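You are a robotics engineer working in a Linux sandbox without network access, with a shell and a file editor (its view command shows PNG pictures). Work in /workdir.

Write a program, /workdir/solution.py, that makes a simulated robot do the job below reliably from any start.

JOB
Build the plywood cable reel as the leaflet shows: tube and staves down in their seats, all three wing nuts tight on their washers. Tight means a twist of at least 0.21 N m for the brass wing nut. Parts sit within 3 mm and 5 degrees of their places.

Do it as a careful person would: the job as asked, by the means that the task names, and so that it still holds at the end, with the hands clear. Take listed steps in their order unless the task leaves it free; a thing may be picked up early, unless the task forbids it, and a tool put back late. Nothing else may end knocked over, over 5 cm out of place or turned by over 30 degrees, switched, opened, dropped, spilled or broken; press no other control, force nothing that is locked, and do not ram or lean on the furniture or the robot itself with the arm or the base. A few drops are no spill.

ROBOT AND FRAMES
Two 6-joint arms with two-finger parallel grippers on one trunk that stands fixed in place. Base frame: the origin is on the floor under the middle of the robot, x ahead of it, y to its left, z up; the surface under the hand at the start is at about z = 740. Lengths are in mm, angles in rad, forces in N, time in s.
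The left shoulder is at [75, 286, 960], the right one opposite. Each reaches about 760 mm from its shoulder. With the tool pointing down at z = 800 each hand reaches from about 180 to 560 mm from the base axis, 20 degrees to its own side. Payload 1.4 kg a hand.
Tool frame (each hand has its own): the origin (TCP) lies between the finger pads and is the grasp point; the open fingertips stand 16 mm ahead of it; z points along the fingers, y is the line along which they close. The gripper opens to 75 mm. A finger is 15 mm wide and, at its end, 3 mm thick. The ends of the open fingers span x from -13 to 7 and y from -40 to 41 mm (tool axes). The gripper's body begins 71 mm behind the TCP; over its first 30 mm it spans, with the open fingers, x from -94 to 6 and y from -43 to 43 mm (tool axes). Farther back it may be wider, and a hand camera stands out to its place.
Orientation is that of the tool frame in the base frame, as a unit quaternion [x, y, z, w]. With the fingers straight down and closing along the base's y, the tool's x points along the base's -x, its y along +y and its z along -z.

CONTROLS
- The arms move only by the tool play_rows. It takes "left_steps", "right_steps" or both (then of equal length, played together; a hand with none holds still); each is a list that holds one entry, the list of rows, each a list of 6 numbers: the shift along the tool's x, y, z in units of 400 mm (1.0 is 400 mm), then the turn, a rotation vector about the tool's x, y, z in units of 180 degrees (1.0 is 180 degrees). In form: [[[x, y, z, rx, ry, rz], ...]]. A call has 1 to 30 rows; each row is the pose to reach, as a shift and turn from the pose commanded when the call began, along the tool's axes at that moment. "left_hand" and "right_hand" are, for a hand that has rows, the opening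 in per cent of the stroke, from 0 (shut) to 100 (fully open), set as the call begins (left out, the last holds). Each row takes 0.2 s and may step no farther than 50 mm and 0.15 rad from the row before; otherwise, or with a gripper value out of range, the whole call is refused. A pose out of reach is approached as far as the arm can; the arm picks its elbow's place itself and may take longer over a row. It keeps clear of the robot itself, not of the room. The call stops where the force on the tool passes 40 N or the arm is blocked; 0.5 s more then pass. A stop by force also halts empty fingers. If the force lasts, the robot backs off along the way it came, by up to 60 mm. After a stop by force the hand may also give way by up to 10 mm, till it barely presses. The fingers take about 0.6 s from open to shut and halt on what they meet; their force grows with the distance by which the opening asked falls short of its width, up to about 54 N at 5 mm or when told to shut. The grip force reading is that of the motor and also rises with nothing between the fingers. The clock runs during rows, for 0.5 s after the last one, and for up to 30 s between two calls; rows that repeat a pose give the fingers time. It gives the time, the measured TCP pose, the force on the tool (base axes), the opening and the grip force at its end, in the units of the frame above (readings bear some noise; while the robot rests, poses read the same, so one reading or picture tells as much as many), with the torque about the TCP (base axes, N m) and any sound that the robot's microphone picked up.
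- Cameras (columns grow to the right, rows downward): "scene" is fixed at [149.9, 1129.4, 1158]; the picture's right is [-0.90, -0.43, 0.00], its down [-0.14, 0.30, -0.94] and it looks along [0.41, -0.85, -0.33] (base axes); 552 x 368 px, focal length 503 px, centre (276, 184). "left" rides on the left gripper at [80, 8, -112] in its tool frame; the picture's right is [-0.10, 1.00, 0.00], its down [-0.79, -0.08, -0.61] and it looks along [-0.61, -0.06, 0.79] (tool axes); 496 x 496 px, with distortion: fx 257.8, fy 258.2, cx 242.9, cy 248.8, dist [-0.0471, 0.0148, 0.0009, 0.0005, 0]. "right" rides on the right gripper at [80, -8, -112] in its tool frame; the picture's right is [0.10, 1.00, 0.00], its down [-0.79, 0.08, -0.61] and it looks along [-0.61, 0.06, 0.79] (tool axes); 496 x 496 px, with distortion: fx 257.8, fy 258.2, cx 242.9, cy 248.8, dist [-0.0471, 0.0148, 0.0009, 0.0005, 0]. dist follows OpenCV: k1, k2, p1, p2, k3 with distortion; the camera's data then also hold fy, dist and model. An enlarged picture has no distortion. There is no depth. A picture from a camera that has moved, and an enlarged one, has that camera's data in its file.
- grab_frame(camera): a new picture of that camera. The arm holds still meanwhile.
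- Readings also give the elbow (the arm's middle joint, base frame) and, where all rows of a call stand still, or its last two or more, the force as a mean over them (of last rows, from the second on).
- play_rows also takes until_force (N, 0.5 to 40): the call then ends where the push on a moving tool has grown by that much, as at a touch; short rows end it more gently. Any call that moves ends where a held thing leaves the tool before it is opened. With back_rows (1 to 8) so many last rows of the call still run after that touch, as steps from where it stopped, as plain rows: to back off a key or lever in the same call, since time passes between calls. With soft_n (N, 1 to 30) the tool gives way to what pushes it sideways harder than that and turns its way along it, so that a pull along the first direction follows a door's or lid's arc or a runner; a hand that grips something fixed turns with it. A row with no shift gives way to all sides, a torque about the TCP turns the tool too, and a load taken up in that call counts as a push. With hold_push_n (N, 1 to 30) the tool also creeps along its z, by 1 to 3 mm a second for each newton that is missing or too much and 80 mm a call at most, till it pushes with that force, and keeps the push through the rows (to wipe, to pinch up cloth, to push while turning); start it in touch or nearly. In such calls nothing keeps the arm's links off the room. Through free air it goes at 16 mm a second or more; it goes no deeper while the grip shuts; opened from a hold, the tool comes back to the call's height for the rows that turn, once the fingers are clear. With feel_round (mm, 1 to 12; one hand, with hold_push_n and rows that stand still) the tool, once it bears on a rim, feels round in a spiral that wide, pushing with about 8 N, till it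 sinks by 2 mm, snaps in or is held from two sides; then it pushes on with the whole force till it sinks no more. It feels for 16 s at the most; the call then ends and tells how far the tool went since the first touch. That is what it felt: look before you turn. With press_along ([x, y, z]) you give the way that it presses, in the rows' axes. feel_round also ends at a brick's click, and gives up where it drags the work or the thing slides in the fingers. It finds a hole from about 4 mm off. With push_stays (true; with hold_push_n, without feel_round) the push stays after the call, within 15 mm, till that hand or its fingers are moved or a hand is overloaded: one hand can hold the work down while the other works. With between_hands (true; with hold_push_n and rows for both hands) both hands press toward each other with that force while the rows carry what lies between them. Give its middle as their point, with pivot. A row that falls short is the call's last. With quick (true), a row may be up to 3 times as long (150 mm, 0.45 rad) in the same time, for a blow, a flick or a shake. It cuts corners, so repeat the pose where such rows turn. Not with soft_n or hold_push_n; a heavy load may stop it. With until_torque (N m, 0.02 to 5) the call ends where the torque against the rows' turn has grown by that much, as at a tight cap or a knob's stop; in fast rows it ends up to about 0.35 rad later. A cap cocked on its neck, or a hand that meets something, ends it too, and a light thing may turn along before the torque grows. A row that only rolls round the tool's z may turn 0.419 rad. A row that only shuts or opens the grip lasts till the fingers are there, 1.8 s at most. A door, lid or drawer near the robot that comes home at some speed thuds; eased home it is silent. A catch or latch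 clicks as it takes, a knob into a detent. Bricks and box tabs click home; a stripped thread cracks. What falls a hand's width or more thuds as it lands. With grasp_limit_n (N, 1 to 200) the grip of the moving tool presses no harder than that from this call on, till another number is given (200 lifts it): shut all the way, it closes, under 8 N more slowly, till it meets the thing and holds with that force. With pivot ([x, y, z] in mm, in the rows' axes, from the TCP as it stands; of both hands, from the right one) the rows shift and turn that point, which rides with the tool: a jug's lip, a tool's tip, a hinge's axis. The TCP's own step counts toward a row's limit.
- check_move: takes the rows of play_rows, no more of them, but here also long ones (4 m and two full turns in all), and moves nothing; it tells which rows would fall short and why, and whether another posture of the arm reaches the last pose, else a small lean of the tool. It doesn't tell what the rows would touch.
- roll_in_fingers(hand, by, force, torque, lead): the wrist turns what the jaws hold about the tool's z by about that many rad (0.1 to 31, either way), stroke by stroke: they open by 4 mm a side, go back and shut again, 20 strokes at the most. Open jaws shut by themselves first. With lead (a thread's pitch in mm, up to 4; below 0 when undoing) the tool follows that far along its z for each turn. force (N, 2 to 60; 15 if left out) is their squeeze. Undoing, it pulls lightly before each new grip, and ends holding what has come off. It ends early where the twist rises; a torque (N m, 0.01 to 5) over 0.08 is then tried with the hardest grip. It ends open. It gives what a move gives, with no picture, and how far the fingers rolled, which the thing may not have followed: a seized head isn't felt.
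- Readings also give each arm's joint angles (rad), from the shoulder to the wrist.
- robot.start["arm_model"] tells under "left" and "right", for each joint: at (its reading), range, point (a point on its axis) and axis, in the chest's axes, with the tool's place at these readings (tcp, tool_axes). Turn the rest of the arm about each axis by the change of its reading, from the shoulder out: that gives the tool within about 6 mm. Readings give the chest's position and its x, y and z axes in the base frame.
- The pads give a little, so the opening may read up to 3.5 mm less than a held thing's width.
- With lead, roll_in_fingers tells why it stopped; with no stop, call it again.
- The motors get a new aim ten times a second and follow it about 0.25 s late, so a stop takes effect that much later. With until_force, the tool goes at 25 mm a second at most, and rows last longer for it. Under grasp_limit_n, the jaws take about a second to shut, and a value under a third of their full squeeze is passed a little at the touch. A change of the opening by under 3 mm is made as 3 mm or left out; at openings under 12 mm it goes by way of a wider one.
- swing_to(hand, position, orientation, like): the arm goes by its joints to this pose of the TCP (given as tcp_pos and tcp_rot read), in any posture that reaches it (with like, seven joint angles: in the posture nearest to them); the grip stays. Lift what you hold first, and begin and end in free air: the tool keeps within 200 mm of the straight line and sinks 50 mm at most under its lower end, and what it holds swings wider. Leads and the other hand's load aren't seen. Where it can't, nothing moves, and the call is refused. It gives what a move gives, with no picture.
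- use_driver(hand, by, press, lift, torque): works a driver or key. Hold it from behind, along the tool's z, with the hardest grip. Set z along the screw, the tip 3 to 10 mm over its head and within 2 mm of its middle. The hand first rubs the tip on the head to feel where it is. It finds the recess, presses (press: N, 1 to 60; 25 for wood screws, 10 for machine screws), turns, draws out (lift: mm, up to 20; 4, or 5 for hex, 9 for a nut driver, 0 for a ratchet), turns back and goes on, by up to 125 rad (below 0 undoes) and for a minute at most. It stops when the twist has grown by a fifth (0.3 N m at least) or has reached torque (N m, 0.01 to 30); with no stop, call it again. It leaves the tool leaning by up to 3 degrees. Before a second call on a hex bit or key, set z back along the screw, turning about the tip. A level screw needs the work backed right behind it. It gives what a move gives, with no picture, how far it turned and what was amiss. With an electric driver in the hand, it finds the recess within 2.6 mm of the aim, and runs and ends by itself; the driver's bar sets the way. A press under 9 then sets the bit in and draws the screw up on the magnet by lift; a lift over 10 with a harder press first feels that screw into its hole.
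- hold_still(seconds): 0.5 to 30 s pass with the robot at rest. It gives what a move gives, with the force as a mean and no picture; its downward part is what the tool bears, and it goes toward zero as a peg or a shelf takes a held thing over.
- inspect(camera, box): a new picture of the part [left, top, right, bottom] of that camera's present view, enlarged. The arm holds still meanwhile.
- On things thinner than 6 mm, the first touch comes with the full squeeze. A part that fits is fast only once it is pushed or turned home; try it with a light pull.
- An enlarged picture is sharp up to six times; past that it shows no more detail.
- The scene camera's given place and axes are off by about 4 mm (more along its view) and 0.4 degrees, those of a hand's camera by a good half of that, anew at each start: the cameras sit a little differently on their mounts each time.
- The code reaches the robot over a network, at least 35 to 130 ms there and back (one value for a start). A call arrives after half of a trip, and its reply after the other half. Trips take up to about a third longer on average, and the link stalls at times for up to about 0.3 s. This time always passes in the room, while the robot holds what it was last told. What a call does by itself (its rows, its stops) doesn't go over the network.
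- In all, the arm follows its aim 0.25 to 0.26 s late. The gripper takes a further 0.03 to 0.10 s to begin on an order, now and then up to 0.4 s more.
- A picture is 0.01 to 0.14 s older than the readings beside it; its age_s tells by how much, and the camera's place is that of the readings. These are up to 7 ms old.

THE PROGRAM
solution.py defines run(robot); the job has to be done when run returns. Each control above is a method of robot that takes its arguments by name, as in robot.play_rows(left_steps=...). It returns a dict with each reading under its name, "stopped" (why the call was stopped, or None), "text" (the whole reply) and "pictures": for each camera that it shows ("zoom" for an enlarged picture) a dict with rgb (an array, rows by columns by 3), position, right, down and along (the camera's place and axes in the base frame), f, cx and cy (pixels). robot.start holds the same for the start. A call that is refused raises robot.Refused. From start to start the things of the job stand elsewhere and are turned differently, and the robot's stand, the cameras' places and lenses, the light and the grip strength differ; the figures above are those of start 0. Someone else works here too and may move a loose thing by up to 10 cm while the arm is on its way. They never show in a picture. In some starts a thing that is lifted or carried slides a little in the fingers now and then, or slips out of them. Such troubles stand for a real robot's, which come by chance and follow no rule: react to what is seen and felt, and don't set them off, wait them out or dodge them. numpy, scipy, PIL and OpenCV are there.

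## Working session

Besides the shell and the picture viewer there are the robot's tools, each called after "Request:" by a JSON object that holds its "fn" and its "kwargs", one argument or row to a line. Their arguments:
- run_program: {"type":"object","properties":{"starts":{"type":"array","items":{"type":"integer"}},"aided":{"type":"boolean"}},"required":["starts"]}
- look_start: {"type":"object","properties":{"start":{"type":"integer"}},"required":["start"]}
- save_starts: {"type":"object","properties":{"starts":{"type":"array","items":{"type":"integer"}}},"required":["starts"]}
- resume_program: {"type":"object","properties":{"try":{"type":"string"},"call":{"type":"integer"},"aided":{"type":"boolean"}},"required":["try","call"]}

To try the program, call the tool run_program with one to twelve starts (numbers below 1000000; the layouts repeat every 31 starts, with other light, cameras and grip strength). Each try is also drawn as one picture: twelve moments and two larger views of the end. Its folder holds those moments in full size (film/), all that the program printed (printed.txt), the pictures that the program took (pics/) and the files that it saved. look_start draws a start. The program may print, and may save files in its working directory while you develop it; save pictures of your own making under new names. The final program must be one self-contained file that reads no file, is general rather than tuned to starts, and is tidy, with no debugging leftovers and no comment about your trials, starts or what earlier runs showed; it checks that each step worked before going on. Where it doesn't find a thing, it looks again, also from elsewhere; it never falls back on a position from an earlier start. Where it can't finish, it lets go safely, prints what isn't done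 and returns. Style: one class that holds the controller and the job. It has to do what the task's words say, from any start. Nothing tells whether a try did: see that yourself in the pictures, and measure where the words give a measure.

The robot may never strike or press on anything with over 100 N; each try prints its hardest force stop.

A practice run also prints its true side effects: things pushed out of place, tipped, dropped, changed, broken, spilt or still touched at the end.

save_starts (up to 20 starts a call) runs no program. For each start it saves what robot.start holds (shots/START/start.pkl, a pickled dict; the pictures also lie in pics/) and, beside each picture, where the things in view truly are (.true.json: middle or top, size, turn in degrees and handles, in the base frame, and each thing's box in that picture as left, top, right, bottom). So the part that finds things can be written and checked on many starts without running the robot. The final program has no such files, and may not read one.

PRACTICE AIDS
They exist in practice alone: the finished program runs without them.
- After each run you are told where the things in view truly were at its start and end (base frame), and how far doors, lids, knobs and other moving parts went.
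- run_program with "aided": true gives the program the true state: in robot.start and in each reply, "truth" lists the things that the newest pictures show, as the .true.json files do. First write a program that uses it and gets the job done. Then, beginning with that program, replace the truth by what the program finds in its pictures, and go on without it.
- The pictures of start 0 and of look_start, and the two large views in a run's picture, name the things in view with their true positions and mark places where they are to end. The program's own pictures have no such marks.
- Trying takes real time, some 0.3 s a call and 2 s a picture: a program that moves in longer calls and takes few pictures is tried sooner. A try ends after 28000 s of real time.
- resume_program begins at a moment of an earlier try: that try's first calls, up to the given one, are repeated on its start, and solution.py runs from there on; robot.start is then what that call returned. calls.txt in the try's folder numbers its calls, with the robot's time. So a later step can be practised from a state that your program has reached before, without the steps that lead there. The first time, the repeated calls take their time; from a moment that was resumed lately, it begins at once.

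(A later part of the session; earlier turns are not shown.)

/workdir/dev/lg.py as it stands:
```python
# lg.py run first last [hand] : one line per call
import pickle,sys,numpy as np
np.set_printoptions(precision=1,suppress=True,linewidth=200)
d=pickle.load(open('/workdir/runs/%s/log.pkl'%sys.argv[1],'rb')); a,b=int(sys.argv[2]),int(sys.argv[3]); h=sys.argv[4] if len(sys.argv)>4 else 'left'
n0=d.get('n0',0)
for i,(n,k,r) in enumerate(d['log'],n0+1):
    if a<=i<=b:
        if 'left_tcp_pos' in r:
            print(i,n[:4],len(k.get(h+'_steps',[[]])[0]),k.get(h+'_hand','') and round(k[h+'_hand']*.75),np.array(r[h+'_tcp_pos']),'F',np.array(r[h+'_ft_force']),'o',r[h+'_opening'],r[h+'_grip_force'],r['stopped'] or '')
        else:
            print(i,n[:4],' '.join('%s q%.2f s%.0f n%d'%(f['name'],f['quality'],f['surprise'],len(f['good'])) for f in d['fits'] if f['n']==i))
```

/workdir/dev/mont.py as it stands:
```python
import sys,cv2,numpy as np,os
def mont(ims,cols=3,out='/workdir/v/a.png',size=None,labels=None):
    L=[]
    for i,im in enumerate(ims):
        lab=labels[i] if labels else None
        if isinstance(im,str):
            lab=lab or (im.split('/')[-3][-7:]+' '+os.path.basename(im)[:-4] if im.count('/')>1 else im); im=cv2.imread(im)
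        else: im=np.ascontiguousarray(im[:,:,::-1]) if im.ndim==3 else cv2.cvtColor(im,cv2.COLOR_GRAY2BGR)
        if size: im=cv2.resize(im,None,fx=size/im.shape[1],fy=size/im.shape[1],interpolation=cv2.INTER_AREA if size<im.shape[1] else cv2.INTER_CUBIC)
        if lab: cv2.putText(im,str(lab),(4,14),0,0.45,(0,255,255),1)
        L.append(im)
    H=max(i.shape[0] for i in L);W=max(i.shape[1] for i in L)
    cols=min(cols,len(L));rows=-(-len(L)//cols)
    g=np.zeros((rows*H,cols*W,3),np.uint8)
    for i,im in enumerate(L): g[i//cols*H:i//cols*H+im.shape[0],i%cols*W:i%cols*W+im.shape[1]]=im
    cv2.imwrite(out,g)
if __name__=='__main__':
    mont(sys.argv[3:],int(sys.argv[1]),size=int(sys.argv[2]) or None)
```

Request:
{"fn": "run_program", "kwargs": {
  "starts": [100,104,75,77,79,80,86,90],
  "aided": false
}}

```text
start 100: the program ran to its end; ended at 1159 s after 783 calls; force stops 0; side effects: none; picture: runs/044_start100/film.png
truly, at the start (base frame, mm): bottom flange with tie rods middle [491.0, 184.0, 820.0], turned -92.0 degrees; arbor tube middle [699.0, 236.0, 808.0], turned -97.0 degrees; drum stave middle [333.0, -247.0, 803.0], turned 111.0 degrees; drum stave middle [470.0, -277.0, 803.0], turned -13.0 degrees; drum stave middle [592.0, -280.0, 803.0], turned -20.0 degrees; top flange middle [437.0, 558.0, 767.0], turned -32.0 degrees; hub plate middle [616.0, -98.0, 748.0], turned 33.0 degrees; wide washer middle [404.0, -23.0, 757.0], turned -81.0 degrees; wide washer middle [411.0, -67.0, 757.0], turned -81.0 degrees; wide washer middle [417.0, -110.0, 757.0], turned -81.0 degrees; brass wing nut middle [313.0, 192.0, 745.0], turned -100.0 degrees; brass wing nut middle [259.0, -135.0, 745.0], turned -36.0 degrees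; brass wing nut middle [298.0, 128.0, 745.0], turned 178.0 degrees; hardware board middle [376.0, -72.0, 748.0], turned -81.0 degrees; flange rest middle [407.0, 492.0, 752.0], turned -96.0 degrees
truly, at the end (base frame, mm): bottom flange with tie rods middle [434.0, 237.0, 820.0], turned -88.0 degrees; arbor tube middle [434.0, 236.0, 814.0], turned -134.0 degrees; drum stave middle [409.0, 189.0, 809.0], turned -118.0 degrees; drum stave middle [488.0, 239.0, 809.0], turned 2.0 degrees; top flange middle [434.0, 237.0, 875.0], turned 33.0 degrees; hub plate middle [433.0, 237.0, 892.0], turned 33.0 degrees; wide washer middle [411.0, 195.0, 887.0], turned -53.0 degrees; wide washer middle [408.0, 277.0, 887.0], turned -173.0 degrees; wide washer middle [481.0, 239.0, 887.0], turned -36.0 degrees; brass wing nut middle [408.0, 277.0, 897.0], turned -135.0 degrees; brass wing nut middle [411.0, 194.0, 897.0], turned -167.0 degrees; brass wing nut middle [482.0, 239.0, 897.0], turned -160.0 degrees; flange rest middle [407.0, 492.0, 752.0], turned -96.0 degrees
the washer 1 doesn't go in
the reel is built and its nuts are tight

start 104: the program ran to its end; ended at 1132 s after 711 calls; force stops 0; side effects: none; picture: runs/044_start104/film.png
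truly, at the start (base frame, mm): bottom flange with tie rods middle [498.0, 285.0, 820.0], turned -86.0 degrees; arbor tube middle [690.0, 130.0, 808.0], turned -83.0 degrees; drum stave middle [395.0, -234.0, 803.0], turned 150.0 degrees; drum stave middle [527.0, -237.0, 803.0], turned -29.0 degrees; drum stave middle [732.0, -212.0, 803.0], turned 172.0 degrees; top flange middle [520.0, 679.0, 763.0], turned 42.0 degrees; hub plate middle [615.0, -27.0, 748.0], turned -35.0 degrees; wide washer middle [450.0, 69.0, 757.0], turned -90.0 degrees; wide washer middle [450.0, 25.0, 757.0], turned -90.0 degrees; wide washer middle [450.0, -19.0, 757.0], turned -90.0 degrees; brass wing nut middle [582.0, 98.0, 745.0], turned 73.0 degrees; brass wing nut middle [312.0, 22.0, 745.0], turned 162.0 degrees; brass wing nut middle [361.0, -93.0, 745.0], turned -38.0 degrees; hardware board middle [415.0, 25.0, 748.0], turned -90.0 degrees
truly, at the end (base frame, mm): bottom flange with tie rods middle [432.0, 286.0, 820.0], turned -89.0 degrees; arbor tube middle [432.0, 286.0, 814.0], turned -134.0 degrees; drum stave middle [404.0, 332.0, 809.0], turned 121.0 degrees; drum stave middle [487.0, 287.0, 809.0], turned 1.0 degrees; drum stave middle [406.0, 239.0, 809.0], turned -120.0 degrees; top flange middle [433.0, 286.0, 875.0], turned -89.0 degrees; hub plate middle [432.0, 286.0, 892.0], turned 31.0 degrees; wide washer middle [410.0, 245.0, 887.0], turned -104.0 degrees; wide washer middle [480.0, 287.0, 887.0], turned -117.0 degrees; wide washer middle [407.0, 327.0, 887.0], turned -27.0 degrees; brass wing nut middle [480.0, 287.0, 897.0], turned -138.0 degrees; brass wing nut middle [409.0, 244.0, 897.0], turned -152.0 degrees; brass wing nut middle [408.0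, 327.0, 897.0], turned 40.0 degrees; flange rest middle [523.0, 584.0, 752.0], turned -101.0 degrees
the stave 1 has slid in the fingers
the stave 2 has slid in the fingers
the nut 1 doesn't look right in the fingers
the nut 0 doesn't look right in the fingers
the reel is built and its nuts are tight

start 75: the program ran to its end; ended at 1176 s after 740 calls; force stops 0; side effects: none; picture: runs/044_start75/film.png
truly, at the start (base frame, mm): bottom flange with tie rods middle [491.0, 210.0, 820.0], turned 86.0 degrees; arbor tube middle [643.0, 414.0, 808.0], turned -153.0 degrees; drum stave middle [249.0, -194.0, 803.0], turned -13.0 degrees; drum stave middle [435.0, -190.0, 803.0], turned 59.0 degrees; drum stave middle [582.0, -193.0, 803.0], turned 60.0 degrees; top flange middle [383.0, 517.0, 768.0], turned -96.0 degrees; hub plate middle [572.0, -22.0, 748.0], turned -91.0 degrees; wide washer middle [360.0, 11.0, 757.0], turned -87.0 degrees; wide washer middle [362.0, -33.0, 757.0], turned -87.0 degrees; wide washer middle [365.0, -77.0, 757.0], turned -87.0 degrees; brass wing nut middle [295.0, 99.0, 745.0], turned 161.0 degrees; brass wing nut middle [321.0, -260.0, 745.0], turned -31.0 degrees; brass wing nut middle [264.0, 211.0, 745.0], turned -105.0 degrees; hardware board middle [328.0, -35.0, 748.0], turned -87.0 degrees; flange rest middle [383.0, 517.0, 752.0], turned -96.0 degrees
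truly, at the end (base frame, mm): bottom flange with tie rods middle [455.0, 214.0, 820.0], turned 85.0 degrees; arbor tube middle [455.0, 214.0, 814.0], turned -161.0 degrees; drum stave middle [485.0, 259.0, 809.0], turned 56.0 degrees; drum stave middle [401.0, 219.0, 809.0], turned 175.0 degrees; drum stave middle [478.0, 165.0, 809.0], turned -65.0 degrees; top flange middle [456.0, 215.0, 875.0], turned 85.0 degrees; hub plate middle [456.0, 215.0, 892.0], turned -155.0 degrees; wide washer middle [476.0, 171.0, 887.0], turned -165.0 degrees; wide washer middle [407.0, 218.0, 887.0], turned -136.0 degrees; brass wing nut middle [483.0, 254.0, 897.0], turned -145.0 degrees; brass wing nut middle [476.0, 171.0, 897.0], turned -171.0 degrees; brass wing nut middle [407.0, 218.0, 897.0], turned -139.0 degrees; flange rest middle [383.0, 517.0, 752.0], turned -96.0 degrees
the reel is built and its nuts are tight

start 77: the program ran to its end; ended at 1314 s after 847 calls; force stops 0; side effects: none; picture: runs/044_start77/film.png
truly, at the start (base frame, mm): bottom flange with tie rods middle [474.0, 194.0, 820.0], turned -180.0 degrees; arbor tube middle [392.0, 417.0, 808.0], turned -127.0 degrees; drum stave middle [278.0, -222.0, 803.0], turned -102.0 degrees; drum stave middle [434.0, -292.0, 803.0], turned -88.0 degrees; drum stave middle [541.0, -196.0, 803.0], turned 116.0 degrees; top flange middle [329.0, 641.0, 762.0], turned 71.0 degrees; hub plate middle [585.0, -15.0, 748.0], turned 89.0 degrees; wide washer middle [401.0, -55.0, 757.0], turned -105.0 degrees; wide washer middle [390.0, -97.0, 757.0], turned -105.0 degrees; wide washer middle [378.0, -140.0, 757.0], turned -105.0 degrees; brass wing nut middle [281.0, 116.0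, 745.0], turned -158.0 degrees; brass wing nut middle [224.0, -94.0, 745.0], turned -136.0 degrees; brass wing nut middle [477.0, -53.0, 745.0], turned 93.0 degrees; hardware board middle [356.0, -88.0, 748.0], turned -105.0 degrees
truly, at the end (base frame, mm): bottom flange with tie rods middle [443.0, 195.0, 820.0], turned -178.0 degrees; arbor tube middle [443.0, 195.0, 814.0], turned 143.0 degrees; drum stave middle [446.0, 140.0, 809.0], turned -87.0 degrees; drum stave middle [395.0, 221.0, 809.0], turned 152.0 degrees; top flange middle [443.0, 195.0, 875.0], turned -58.0 degrees; hub plate middle [444.0, 195.0, 892.0], turned 62.0 degrees; wide washer middle [445.0, 147.0, 887.0], turned -44.0 degrees; wide washer middle [484.0, 220.0, 887.0], turned -165.0 degrees; brass wing nut middle [444.0, 147.0, 897.0], turned -178.0 degrees; brass wing nut middle [401.0, 218.0, 897.0], turned 175.0 degrees; brass wing nut middle [484.0, 220.0, 897.0], turned -152.0 degrees; flange rest middle [368.0, 551.0, 752.0], turned -72.0 degrees; hardware board middle [358.0, -86.0, 748.0], turned -104.0 degrees
the stave 1 doesn't go in
   TEXT 373 right hand out of reach, approached as far as the arm can: row 2 (row 2: the arm would m
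   STOP 395 stopped in row 6 (right hand): the held thing left the tool; the commanded pose is now t
the move was cut short: stopped in row 6 (right hand): the held thing left the tool; the commanded p
the reel is built and its nuts are tight

start 79: the program ran to its end; ended at 141 s after 80 calls; force stops 0; side effects: rl stave0 is still touched; picture: runs/044_start79/film.png
truly, at the start (base frame, mm): bottom flange with tie rods middle [517.0, 119.0, 820.0], turned -80.0 degrees; arbor tube middle [741.0, 93.0, 808.0], turned 159.0 degrees; drum stave middle [426.0, -290.0, 803.0], turned 179.0 degrees; drum stave middle [496.0, -269.0, 803.0], turned 1.0 degrees; drum stave middle [646.0, -396.0, 803.0], turned 180.0 degrees; top flange middle [592.0, 535.0, 763.0], turned -150.0 degrees; hub plate middle [611.0, -141.0, 748.0], turned -166.0 degrees; wide washer middle [412.0, -93.0, 757.0], turned -87.0 degrees; wide washer middle [414.0, -137.0, 757.0], turned -87.0 degrees; wide washer middle [416.0, -181.0, 757.0], turned -87.0 degrees; brass wing nut middle [339.0, -271.0, 745.0], turned 109.0 degrees; brass wing nut middle [492.0, -169.0, 745.0], turned 43.0 degrees; brass wing nut middle [385.0, -190.0, 753.0], turned 101.0 degrees; hardware board middle [379.0, -138.0, 748.0], turned -87.0 degrees
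truly, at the end (base frame, mm): bottom flange with tie rods middle [431.0, 176.0, 820.0], turned -66.0 degrees; drum stave middle [375.0, 434.0, 846.0], turned -126.0 degrees; drum stave middle [496.0, -269.0, 803.0], turned 1.0 degrees; drum stave middle [646.0, -396.0, 803.0], turned 180.0 degrees; top flange middle [592.0, 535.0, 763.0], turned -150.0 degrees; hub plate middle [611.0, -141.0, 748.0], turned -166.0 degrees; brass wing nut middle [339.0, -271.0, 745.0], turned 109.0 degrees; brass wing nut middle [492.0, -169.0, 745.0], turned 43.0 degrees; brass wing nut middle [385.0, -190.0, 753.0], turned 101.0 degrees; flange rest middle [612.0, 439.0, 752.0], turned -69.0 degrees; hardware board middle [379.0, -138.0, 748.0], turned -87.0 degrees
the stave 2 doesn't look right in the fingers
a pose is out of reach
no way to move the stave 2
no free way for the left arm
no way to move the stave 2
no free way for the left arm
no way to move the stave 2
not done: top, stave 0, stave 1, stave 2, hub, washer 0, washer 1, washer 2, nut 0, nut 1, nut 2

start 80: the program ran to its end; ended at 1125 s after 704 calls; force stops 0; side effects: none; picture: runs/044_start80/film.png
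truly, at the start (base frame, mm): bottom flange with tie rods middle [407.0, 235.0, 820.0], turned -170.0 degrees; arbor tube middle [691.0, 219.0, 808.0], turned 155.0 degrees; drum stave middle [309.0, -262.0, 803.0], turned -152.0 degrees; drum stave middle [540.0, -285.0, 803.0], turned 144.0 degrees; drum stave middle [668.0, 18.0, 803.0], turned 3.0 degrees; top flange middle [475.0, 612.0, 765.0], turned 122.0 degrees; hub plate middle [544.0, -41.0, 748.0], turned -105.0 degrees; wide washer middle [384.0, 38.0, 757.0], turned -83.0 degrees; wide washer middle [389.0, -5.0, 757.0], turned -83.0 degrees; wide washer middle [395.0, -49.0, 757.0], turned -83.0 degrees; brass wing nut middle [420.0, -185.0, 745.0], turned 178.0 degrees; brass wing nut middle [531.0, -164.0, 745.0], turned -154.0 degrees; flange rest middle [471.0, 533.0, 752.0], turned -93.0 degrees
truly, at the end (base frame, mm): bottom flange with tie rods middle [407.0, 235.0, 820.0], turned -170.0 degrees; arbor tube middle [406.0, 236.0, 814.0], turned 116.0 degrees; drum stave middle [448.0, 270.0, 809.0], turned 40.0 degrees; drum stave middle [355.0, 254.0, 809.0], turned 160.0 degrees; top flange middle [406.0, 236.0, 875.0], turned -170.0 degrees; hub plate middle [406.0, 235.0, 892.0], turned -50.0 degrees; wide washer middle [361.0, 252.0, 887.0], turned -12.0 degrees; wide washer middle [414.0, 189.0, 887.0], turned -58.0 degrees; wide washer middle [443.0, 266.0, 887.0], turned -179.0 degrees; brass wing nut middle [415.0, 188.0, 897.0], turned -142.0 degrees; brass wing nut middle [444.0, 266.0, 897.0], turned -148.0 degrees; brass wing nut middle [362.0, 252.0, 897.0], turned -138.0 degrees; flange rest middle [471.0, 533.0, 752.0], turned -93.0 degrees
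the stave 0 doesn't look right in the fingers
the reel is built and its nuts are tight

start 86: the program ran to its end; ended at 992 s after 564 calls; force stops 0; side effects: none; picture: runs/044_start86/film.png
truly, at the start (base frame, mm): bottom flange with tie rods middle [537.0, 257.0, 820.0], turned -84.0 degrees; arbor tube middle [731.0, 408.0, 808.0], turned 126.0 degrees; drum stave middle [352.0, -219.0, 803.0], turned 5.0 degrees; drum stave middle [458.0, -129.0, 803.0], turned 48.0 degrees; drum stave middle [657.0, -179.0, 803.0], turned -119.0 degrees; top flange middle [495.0, 578.0, 768.0], turned -98.0 degrees; hub plate middle [651.0, -13.0, 748.0], turned -59.0 degrees; wide washer middle [448.0, 53.0, 757.0], turned -90.0 degrees; wide washer middle [448.0, 9.0, 757.0], turned -90.0 degrees; wide washer middle [447.0, -35.0, 757.0], turned -90.0 degrees; brass wing nut middle [523.0, -12.0, 745.0], turned 31.0 degrees; brass wing nut middle [321.0, 138.0, 745.0], turned -112.0 degrees; brass wing nut middle [336.0, 14.0, 749.0], turned 139.0 degrees; hardware board middle [413.0, 9.0, 748.0], turned -90.0 degrees
truly, at the end (base frame, mm): bottom flange with tie rods middle [441.0, 271.0, 820.0], turned -76.0 degrees; drum stave middle [403.0, 311.0, 809.0], turned 134.0 degrees; drum stave middle [493.0, 284.0, 809.0], turned 14.0 degrees; drum stave middle [425.0, 219.0, 809.0], turned -107.0 degrees; top flange middle [440.0, 272.0, 875.0], turned -76.0 degrees; hub plate middle [440.0, 272.0, 892.0], turned -76.0 degrees; wide washer middle [456.0, 80.0, 741.0], turned -91.0 degrees; wide washer middle [443.0, 23.0, 749.0], turned 6.0 degrees; wide washer middle [407.0, 306.0, 887.0], turned 113.0 degrees; brass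 wing nut middle [523.0, -12.0, 745.0], turned 31.0 degrees; brass wing nut middle [321.0, 138.0, 745.0], turned -112.0 degrees; brass wing nut middle [455.0, -277.0, 745.0], turned -163.0 degrees; flange rest middle [495.0, 578.0, 752.0], turned -98.0 degrees
   STOP 40 stopped in row 4 (right hand): the held thing left the tool; the commanded pose is now th
the move was cut short: stopped in row 4 (right hand): the held thing left the tool; the commanded p
the jaws missed the nut 2
the jaws missed the nut 2
the nut 2 is not where it was
the jaws missed the washer 2
the washer 2 is not where it was
not done: washer 0, washer 1, nut 0, nut 1, nut 2

start 90: the program ran to its end; ended at 1334 s after 784 calls; force stops 0; side effects: none; picture: runs/044_start90/film.png
truly, at the start (base frame, mm): bottom flange with tie rods middle [489.0, 217.0, 820.0], turned -1.0 degrees; arbor tube middle [707.0, 217.0, 808.0], turned -74.0 degrees; drum stave middle [372.0, -230.0, 803.0], turned 58.0 degrees; drum stave middle [522.0, -283.0, 803.0], turned -179.0 degrees; drum stave middle [638.0, -244.0, 803.0], turned 33.0 degrees; top flange middle [578.0, 572.0, 765.0], turned -106.0 degrees; hub plate middle [708.0, -94.0, 748.0], turned 89.0 degrees; wide washer middle [437.0, -28.0, 757.0], turned -104.0 degrees; wide washer middle [426.0, -71.0, 757.0], turned -104.0 degrees; wide washer middle [415.0, -113.0, 757.0], turned -104.0 degrees; brass wing nut middle [556.0, 48.0, 745.0], turned 145.0 degrees; brass wing nut middle [426.0, 38.0, 745.0], turned 173.0 degrees; brass wing nut middle [359.0, 56.0, 745.0], turned -178.0 degrees; hardware board middle [392.0, -62.0, 748.0], turned -104.0 degrees
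truly, at the end (base frame, mm): bottom flange with tie rods middle [433.0, 219.0, 820.0], turned -8.0 degrees; arbor tube middle [432.0, 219.0, 814.0], turned 7.0 degrees; drum stave middle [440.0, 272.0, 809.0], turned 82.0 degrees; drum stave middle [382.0, 199.0, 809.0], turned -158.0 degrees; top flange middle [433.0, 218.0, 875.0], turned 112.0 degrees; hub plate middle [434.0, 219.0, 892.0], turned 112.0 degrees; wide washer middle [439.0, 266.0, 887.0], turned -67.0 degrees; wide washer middle [470.0, 189.0, 887.0], turned -143.0 degrees; brass wing nut middle [471.0, 189.0, 897.0], turned -166.0 degrees; brass wing nut middle [440.0, 266.0, 897.0], turned -132.0 degrees; brass wing nut middle [388.0, 201.0, 897.0], turned -144.0 degrees; flange rest middle [525.0, 507.0, 752.0], turned -112.0 degrees
the hub is not where it was
the reel is built and its nuts are tight
```

```bash
cd /workdir; ls runs/044_start79 runs/044_start86; grep -v "twist\|stroke" runs/044_start79/steps.txt | cut -c1-200 | tail -50
```

```text
runs/044_start79:
calls.txt
film
film.png
log.pkl
pics
printed.txt
snap_0021.pkl
snap_0031.pkl
snap_0069.pkl
snap_0080.pkl
solution.py
steps.txt

runs/044_start86:
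calls.txt
film
film.png
log.pkl
pics
printed.txt
snap_0021.pkl
snap_0032.pkl
snap_0099.pkl
snap_0155.pkl
snap_0222.pkl
snap_0252.pkl
snap_0303.pkl
snap_0330.pkl
snap_0382.pkl
snap_0478.pkl
snap_0558.pkl
solution.py
steps.txt
[21 17s] survey 
[31 56s] stationed [433. 177. 747.]
[31 56s] plan tube l237/11 l2/0
[39 71s] plan tube l528/11 l2/0
[45 86s] plan tube l2/0
[53 99s] plan tube l528/0
[64 114s] tube lowered 7.58
[65 116s] tube pressed -1.52
[69 120s] tube seated True [ 0.5  -0.59  0.11  0.04 -0.49 -0.01] 0.24
[69 120s] END tube done
[69 120s] plan stave 2 l79/13 l3/0
!! the stave 2 doesn't look right in the fingers
[77 131s] plan stave 2 l172/13 l3/0
!! a pose is out of reach
[79 139s] RECOVER
!! no way to move the stave 2
[80 141s] RECOVER
!! no free way for the left arm
[80 141s] RECOVER
!! no way to move the stave 2
[80 141s] RECOVER
!! no free way for the left arm
[80 141s] RECOVER
!! no way to move the stave 2
[80 141s] RECOVER
!! no free way for the left arm
[80 141s] RECOVER
!! no way to move the stave 2
[80 141s] RECOVER
!! no free way for the left arm
[80 141s] RECOVER
[80 141s] END stave 2 
!! the stave 2 could not be brought to its place
[80 141s] RECOVER
!! no free way for the left arm
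[80 141s] RECOVER
!! not done: top, stave 0, stave 1, stave 2, hub, washer 0, washer 1, washer 2, nut 0, nut 1, nut 2
```

```bash
cd /workdir; grep -v "twist\|stroke" runs/044_start86/steps.txt | cut -c1-200 | tail -120; cat runs/044_start86/printed.txt | tail -20
```

```text
[68 124s] RECOVER
[70 127s] plan nut 2 r4/7
!! the nut 2 is not where it was
[72 129s] RECOVER
[79 141s] find nut 2 0.85 [324.  36. 747.] 112
[79 141s] plan nut 2 r106/18
[88 166s] plan nut 2 r370/13
[99 185s] find nut 2 0.91 [ 450. -278.  745.] 111
[99 185s] END nut 2 
[99 185s] plan tube l16/12
[111 206s] plan tube l528/11 l2/0
[117 220s] plan tube l2/0
[125 233s] plan tube l528/0
[150 263s] tube lowered 6.46
[151 264s] tube pressed -0.34
[155 268s] tube seated True [ 0.09 -0.24 -1.08  0.01  0.16  0.03] -1.03
[155 268s] END tube done
[155 268s] plan stave 0 l132/2
[166 283s] plan stave 0 l172/3
[184 302s] stave 0 touched 2.29
[184 302s] stave 0 lowered 1.57
[196 309s] stave 0 touched 1.95
[196 309s] stave 0 lowered 1.08
[207 317s] stave 0 touched 0.35
[207 317s] stave 0 lowered -0.63
[217 326s] stave 0 lowered 5.73
[218 327s] stave 0 pressed -0.55
[222 331s] stave 0 seated True [-0.47  0.08 -0.6   0.15  0.3   0.27] -0.64
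[222 331s] END stave 0 done
[222 331s] plan stave 1 l132/3
[233 346s] plan stave 1 l172/2
[247 362s] stave 1 lowered 6.84
[248 363s] stave 1 pressed -0.94
[252 367s] stave 1 seated True [-0.38 -0.59 -1.23 -0.12 -0.09  0.1 ] -1.04
[252 367s] END stave 1 done
[252 367s] plan stave 2 r77/13 l12/2
[264 386s] plan stave 2 r172/13 l12/2
[270 397s] plan stave 2 l12/2
[282 415s] plan stave 2 l172/3
[298 431s] stave 2 lowered 7.11
[299 432s] stave 2 pressed -2.75
[303 435s] stave 2 seated True [-0.03  0.33 -0.89  0.11  0.04 -0.44] -0.8
[303 435s] END stave 2 done
[303 435s] plan top l1/2
[312 454s] plan top l120/2
[325 466s] top lowered 9.31
[326 468s] top pressed 5.54
[330 471s] top seated True [ 0.28  0.97 -0.39 -0.07 -0.05  0.07] -0.18
[330 471s] END top done
[330 471s] plan hub l135/4
[340 486s] hub regrasp [ 2.36 -0.8  13.88]
[348 494s] hub regrasp [ 3.82  1.57 12.55]
[356 504s] hub regrasp [ 4.83 -1.33 11.05]
[359 508s] plan hub l216/2
[377 526s] hub lowered 9.47
[378 528s] hub pressed -1.47
[382 532s] hub seated True [-0.52 -0.37 -0.91 -0.17  0.04  0.47] -0.73
[382 532s] END hub done
[382 532s] plan washer 2 l4/15
[384 538s] plan washer 2 l117/17
[390 549s] washer 2 regrasp [ 8.89 -1.72 20.89]
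[396 556s] washer 2 regrasp [ 4.73 -4.67 22.35]
[402 563s] washer 2 regrasp [ 7.83 -1.42 21.51]
!! the jaws missed the washer 2
[404 566s] RECOVER
[406 569s] plan washer 2 l123/17
!! the washer 2 is not where it was
[408 572s] RECOVER
[415 583s] find washer 2 1.0 [440. -22. 755.] 1
[415 583s] plan washer 2 l219/38
[427 609s] plan washer 2 l288/28
!! no free way for the left arm
[427 609s] RECOVER
[427 609s] plan washer 2 l288/36
!! no free way for the left arm
[427 609s] RECOVER
[433 621s] plan washer 2 l219/54
[442 634s] plan washer 2 l288/44
[451 646s] washer 2 touched 0.06
[451 646s] washer 2 lowered -0.08
[462 654s] washer 2 touched 1.15
[462 654s] washer 2 lowered 1.39
[473 662s] washer 2 lowered 11.89
[474 665s] washer 2 pressed 0.05
[478 668s] washer 2 seated True [ 0.16  0.01 -0.56 -0.13 -0.03 -0.01] -0.53
[478 668s] END washer 2 done
[478 668s] plan washer 0 l4/16
!! the washer 0 is not where it was
[484 680s] RECOVER
[492 688s] find washer 0 0.84 [448.  16. 755.] 1
[492 688s] plan washer 0 l145/33
[498 700s] washer 0 regrasp [ 4.74  1.15 23.04]
!! the jaws missed the washer 0
[504 711s] RECOVER
[506 714s] plan washer 0 r166/75 l192/27
!! no way to move the washer 0
[515 746s] RECOVER
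!! no way to move the washer 0
[515 746s] RECOVER
[520 782s] plan washer 0 r249/75 l144/27
!! the jaws missed the washer 0
[528 805s] RECOVER
[530 808s] plan washer 0 l160/32
[533 819s] plan washer 0 r257/76 l204/28
[536 845s] plan washer 0 r178/74 l204/27
!! no way to move the washer 0
[545 870s] RECOVER
!! no way to move the washer 0
[545 870s] RECOVER
[550 909s] plan washer 0 r259/76 l212/27
[552 925s] plan washer 0 r261/76 l152/27
!! no way to move the washer 0
[558 948s] RECOVER
!! no way to move the washer 0
[558 948s] RECOVER
[558 948s] END washer 0 
!! the washer 0 could not be brought to its place
[558 948s] RECOVER
[558 948s] RECOVER
!! not done: washer 0, washer 1, nut 0, nut 1, nut 2
   STOP 40 stopped in row 4 (right hand): the held thing left the tool; the commanded pose is now th
the move was cut short: stopped in row 4 (right hand): the held thing left the tool; the commanded p
the jaws missed the nut 2
the jaws missed the nut 2
the nut 2 is not where it was
the jaws missed the washer 2
the washer 2 is not where it was
not done: washer 0, washer 1, nut 0, nut 1, nut 2
```

View /workdir/runs/044_start79/film.png

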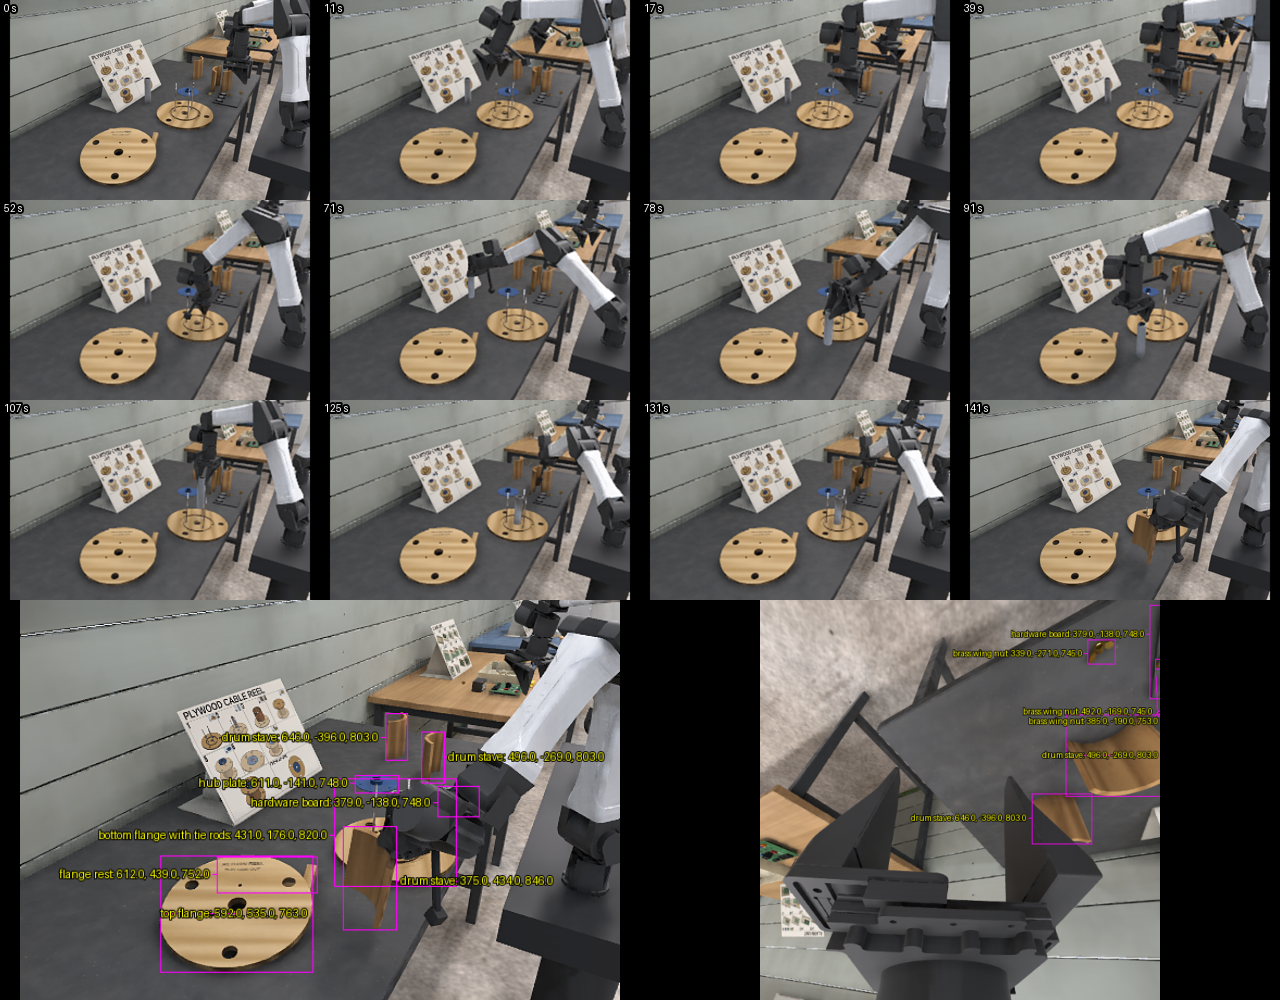

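```bash
cd /workdir; python3 dev/lg.py 044_start79 69 80 left | cut -c1-220; cat dev/pv.py | head -30; cat /tmp/d12.py; cat dev/cases3.py; cat src/z_dev.py
```

```text
69 insp reel q0.83 s0 n189 rod 0 q0.92 s2 n48 rod 2 q0.90 s0 n40 tube q0.74 s1 n98
70 play 17 30 [ 412.5 -271.2  913.3] F [-1.3  2.3  3. ] o 29.2 0.0 
71 insp stave 2 q0.92 s1 n50
72 play 9  [ 408.7 -301.2  876.5] F [-7.1 10.8  1.8] o 29.2 0.0 
73 insp stave 2 q0.84 s5 n50
74 play 1 0.0 [ 408.7 -302.   878.3] F [-5.2  9.1  1.8] o 11.3 56.6 
75 play 9  [ 409.7 -271.4  912.8] F [  7.3 -10.2  -3.2] o 9.7 57.1 
76 insp stave 2 q0.38 s8 n48
77 insp stave 2 q0.43 s1 n42
78 play 27  [354.9 425.7 902.1] F [ 2.4  4.7 -2.5] o 9.7 56.8 
79 insp stave 2 q0.65 s25 n46
80 play 3  [358.5 424.7 910.1] F [ 1.   0.5 -4.5] o 9.7 57.0 
# pv.py run size cols n1 n2 ... : pictures of calls with fitted edges
import glob,sys,pickle,cv2,numpy as np
sys.path.insert(0,'/workdir/dev')
from mont import mont
run='/workdir/runs/'+sys.argv[1]; d=pickle.load(open(run+'/log.pkl','rb')); n0=d.get('n0',0)
f=[x for x in sorted(glob.glob(run+'/pics/*.png'),key=lambda f:int(f.split('/')[-1].split('_')[0])) if '/000_' not in x]
shots=[i for i,(n,k,r) in enumerate(d['log'],n0+1) for _ in r.get('pictures',{})]
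f=f[len(f)-len(shots):]; ims=[];labs=[]
for a in sys.argv[4:]:
    n=int(a.strip('r')); 
    if n not in shots: n=min(shots,key=lambda s:abs(s-n))
    im=cv2.imread(f[shots.index(n)])[:,:,::-1].copy(); lab=str(n)
    for x in d['fits']:
        if x['n']==n and 'r' not in a:
            lab+=' %s %.2f'%(x['name'][:2],x['quality'])
            for u,g in zip(x['px'],x['good']): cv2.circle(im,(int(u[0]*4),int(u[1]*4)),4,(0,255,0) if g else (255,0,0),-1,cv2.LINE_AA,2)
    ims.append(im);labs.append(lab)
mont(ims,int(sys.argv[3]),size=int(sys.argv[2]),labels=labs)
import sys; A=sys.argv[1:]
src=open('/workdir/dev/p5.py').read()
src=src.replace("o.append('!!! %s %s'%(name,e)); ","why(b,name); o.append('!!! %s %s'%(name,e)); ").replace("except Trouble as e: o.append('!!! shade %s'%e)","except Trouble as e: why(b,name); o.append('!!! shade %s'%e)")
def why(b,name):
    th=b.things[name]; G=th.shape.grasps; P=np.array([g.pose for g in G]); pose=b.lying(name)
    print('WHY',name,b.centre(name).round(),np.degrees(np.arccos(pose[2,2])).round(),'reel',b.centre('reel').round(),'board',b.centre('board').round(), 'in board frame',spot(invert(b.pose('board')),b.centre(name)).round())
    for h in SIDE:
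        c=b.reach_cost(h,pose@P); rows=[]
        for i in np.where(np.isfinite(c))[0]:
            if pose[2,:3]@G[i].up<0.97: continue
            tools=np.stack(b.approach(name,pose,P[i][None]),1); q=b.solve(h,tools)
            if joint_slack(q).min()<0.035: continue
            g=b.gaps(h,q[0],G[i].opening,[name]).min(1); names=['guard','plat','trunk','table','rest','back']+[n for n in b.others(None) if not {n,b.nodes[n].parent}&{h,name}]
            rows.append((round(g.min(),1),int(i),names[g.argmin()],b.move_cost(h,name,pose,P[i][None],G[i].opening,False,G[i].width is None)[0].round(1)))
        print(h,[(float(a),c,d,float(e)) for a,c,d,e in sorted(rows)[::-1][:6]])
    puts,gets,fees=b.spots(name); print('spots',len(puts))
exec(src)
# cases3.py run : replays a whole plain run with its frozen code and pickles state + views at every search
import sys
RUN=sys.argv[1]
src=open('/workdir/dev/replay.py').read().replace('/workdir/src/','/workdir/bak/%s/'%RUN[:3])
exec(src)
os.makedirs('/tmp/rp_'+RUN,exist_ok=True); os.chdir('/tmp/rp_'+RUN)
rp=Replay('/workdir/runs/'+RUN)
def light(v): return SimpleNamespace(**{**vars(v),'chamfer':None,'colours':None,'smooth':None})
class C(Dev):
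    def dump(self): pass
    def find(self,views,name,stances,near=None,reach=np.inf,least=0.55):
        if self.robot.n>25:
            self.snapshot()
            pickle.dump(dict(views=[light(v) for v in views],name=name,near=near,reach=reach,least=least),open('case_%04d.pkl'%self.robot.n,'wb'))
        return super().find(views,name,stances,near,reach,least)
    def shoot(self,*a):
        v=super().shoot(*a)
        if self.robot.n in WANT:
            self.snapshot(); pickle.dump(dict(views=[light(v)]),open('case_%04d.pkl'%self.robot.n,'wb'))
        return v
WANT=[int(a) for a in sys.argv[3:]]
if int(sys.argv[2]):
    SN=int(sys.argv[2]); rp.i=SN; rp.k=sum(len(e[2].get('pictures',{})) for e in rp.log[:SN])
    b=C.restore(Recorder(rp),'/workdir/runs/%s/snap_%04d.pkl'%(RUN,SN))
    try:
        for kind in SEATINGS: b.do_step(kind)
    except Trouble as t: _print(t)
else: C(Recorder(rp)).build()


# ================================================================ development harness (not part of the final program)
import os, pickle, time, json, traceback
np.set_printoptions(precision=2, suppress=True, linewidth=220)
cv2.setNumThreads(1)


_print = print
def print(*a, **k):
    open('steps.txt', 'a').write('!! ' + ' '.join(map(str, a)) + '\n')
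    print.count = getattr(print, 'count', 0) + 1
    if print.count < 8 or str(a[0]).startswith(('not done', 'the reel is')): _print(' '.join(map(str, a))[:100])


class Recorder:
    def __init__(self, robot):
        self.real, self.start, self.Refused, self.cap = robot, robot.start, robot.Refused, 1250
        self.log, self.n, self.t, self.truth, self.shots, self.last = [], 0, 0.0, None, 0, robot.start

    def __getattr__(self, name):
        def call(**k):
            self.n += 1
            if self.n > self.cap: raise SystemError('call cap')
            r = getattr(self.real, name)(**k)
            e = dict(r)
            e['pictures'] = {c: {a: b for a, b in p.items() if a != 'rgb'} for c, p in r.get('pictures', {}).items()}
            self.shots += len(e['pictures'])
            self.log.append((name, k, e))
            self.t = r.get('t', self.t)
            self.truth = r.get('truth', self.truth)
            if 'left_tcp_pos' in r: self.last = r
            if r.get('stopped'): print('   STOP', self.n, r['stopped'])
            if name == 'play_rows':
                extra = [l for l in r['text'].split('\n') if not l.startswith(('left_', 'right_', 'chest', 't:', 'stops so far')) and 'allow a turn' not in l and l.strip() and l != r.get('stopped')]
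                if extra: print('   TEXT', self.n, ' | '.join(extra)[:260])
            return r
        return call


class Dev(ReelBuilder):
    def __init__(self, robot):
        super().__init__(robot)
        self.fits = []

    def say(self, *a):
        open('steps.txt', 'a').write(' '.join(map(str, ['[%d %.0fs]' % (self.robot.n, self.robot.t), *a])) + '\n')

    def recover(self):
        import sys
        if sys.exc_info()[0] not in (None, Trouble): self.say(traceback.format_exc(limit=-3))
        self.say('RECOVER'); super().recover()

    def shoot(self, camera, points=None):
        view = super().shoot(camera, points)
        view.n, view.shot = self.robot.n, self.robot.shots
        return view

    def note_fit(self, view, name, fit):
        self.fits.append(dict(n=view.n, shot=view.shot, name=name, camera=view.camera, quality=fit.quality, surprise=fit.surprise, pose=fit.pose, cam=view.pose,
                              px=project(view, carry(fit.pose, fit.edges[:, 0])).astype(np.float32), good=fit.good, info=getattr(fit, 'information', None),
                              joints=view.joints, load={h: self.load(h) for h in SIDE}))

    def note_find(self, name, best):
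        self.finds = getattr(self, 'finds', []) + [(name, round(best.quality, 2))]
        if self.robot.n > 25: self.say('find', name, round(best.quality, 2), *([spot(best.pose, self.shapes[kind_of(name)].centre).round(), round(np.degrees(np.arccos(best.pose[2, 2])))] if best.quality else []))

    def note_settle(self, hand, count, error):
        self.errors = getattr(self, 'errors', []) + [(self.robot.n, count, error.copy())]

    def read(self, reply):
        super().read(reply)
        self.robot.log[-1][2]['state'] = {h: (a.command.copy(), a.q.copy(), a.way.copy(), self.load(h)) for h, a in self.arms.items()}

    def note_step(self, *what):
        self.say(*[np.round(w, 2) if not isinstance(w, (str, bool, type(None))) else w for w in what])

    def plan(self, name, seats):
        t0 = time.process_time(); m = super().plan(name, seats)
        if m: self.say('plan', name, ' '.join('%s%d/%.0f' % (c[0][0], c[1], c[2]) for c in self.chain))
        return m

    def settle(self, hand, goal, allowed, focus=np.zeros(3), tries=7):
        n = super().settle(hand, goal, allowed, focus, tries)
        self.settles = getattr(self, 'settles', []) + [(self.robot.n, n)]
        return n

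    def bring(self, name, to_seat=True):
        try:
            super().bring(name, to_seat)
        finally:
            self.snapshot(); self.say('END', name, 'done' if self.things[name].checked else ''); self.dump()

    def survey(self):
        super().survey(); self.snapshot(); self.say('survey', ' '.join('%s:%.2f' % f for f in self.finds if f[1] < 0.7))

    def station_reel(self):
        super().station_reel(); self.snapshot(); self.say('stationed', self.centre('reel').round())

    def dump(self):
        start = {k: v for k, v in self.robot.start.items()}
        pickle.dump(dict(n0=getattr(self, 'n0', 0), start=start, log=self.robot.log, fits=self.fits, settles=getattr(self, 'settles', []), errors=getattr(self, 'errors', [])), open('log.pkl', 'wb'))

    def snapshot(self, tag=''):
        state = {k: v for k, v in self.__dict__.items() if k not in ('robot', 'shapes', 'fits', 'things', 'errors')}
        state['things'] = {n: SimpleNamespace(**{k: v for k, v in vars(t).items() if k != 'shape'}) for n, t in self.things.items()}
        state['lenses'] = {c: SimpleNamespace(f=v.f, centre=v.centre, size=v.size) for c, v in self.lenses.items()}
        pickle.dump(state, open('snap_%04d.pkl' % self.robot.n, 'wb'))
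        if tag: self.say('SNAP', tag)

    @classmethod
    def restore(cls, robot, path):
        self = cls.__new__(cls)
        self.__dict__.update(pickle.load(open(path, 'rb')))
        self.robot, self.fits = robot, []
        self.shapes = {kind: make() for kind, make in KINDS.items()}
        for t in self.things.values():
            t.shape = self.shapes[t.kind]
            for k, v in dict(hand='left', checked=t.seat is not None, failed=[], balks=[], absent=[], vain_searches=0).items(): vars(t).setdefault(k, v)
        vars(self).setdefault('stationed', True)
        robot.n = self.n0 = int(path[-8:-4])
        return self
```

View /workdir/runs/044_start86/film.png

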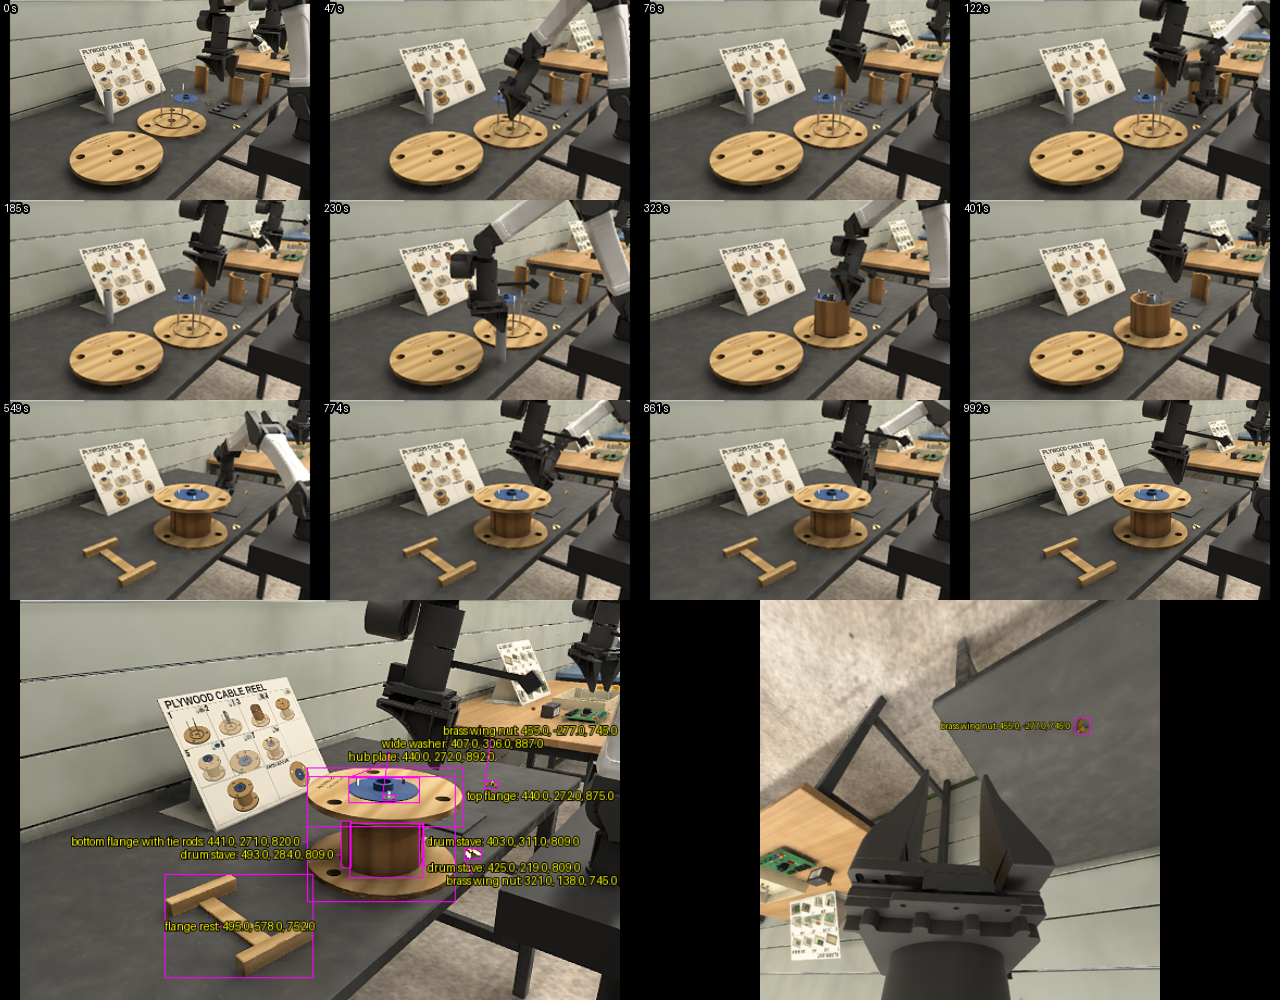

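```bash
cd /workdir; python3 dev/pv.py 044_start79 420 3 71 73 76 77 79 79r
```

```text
(no output)
```

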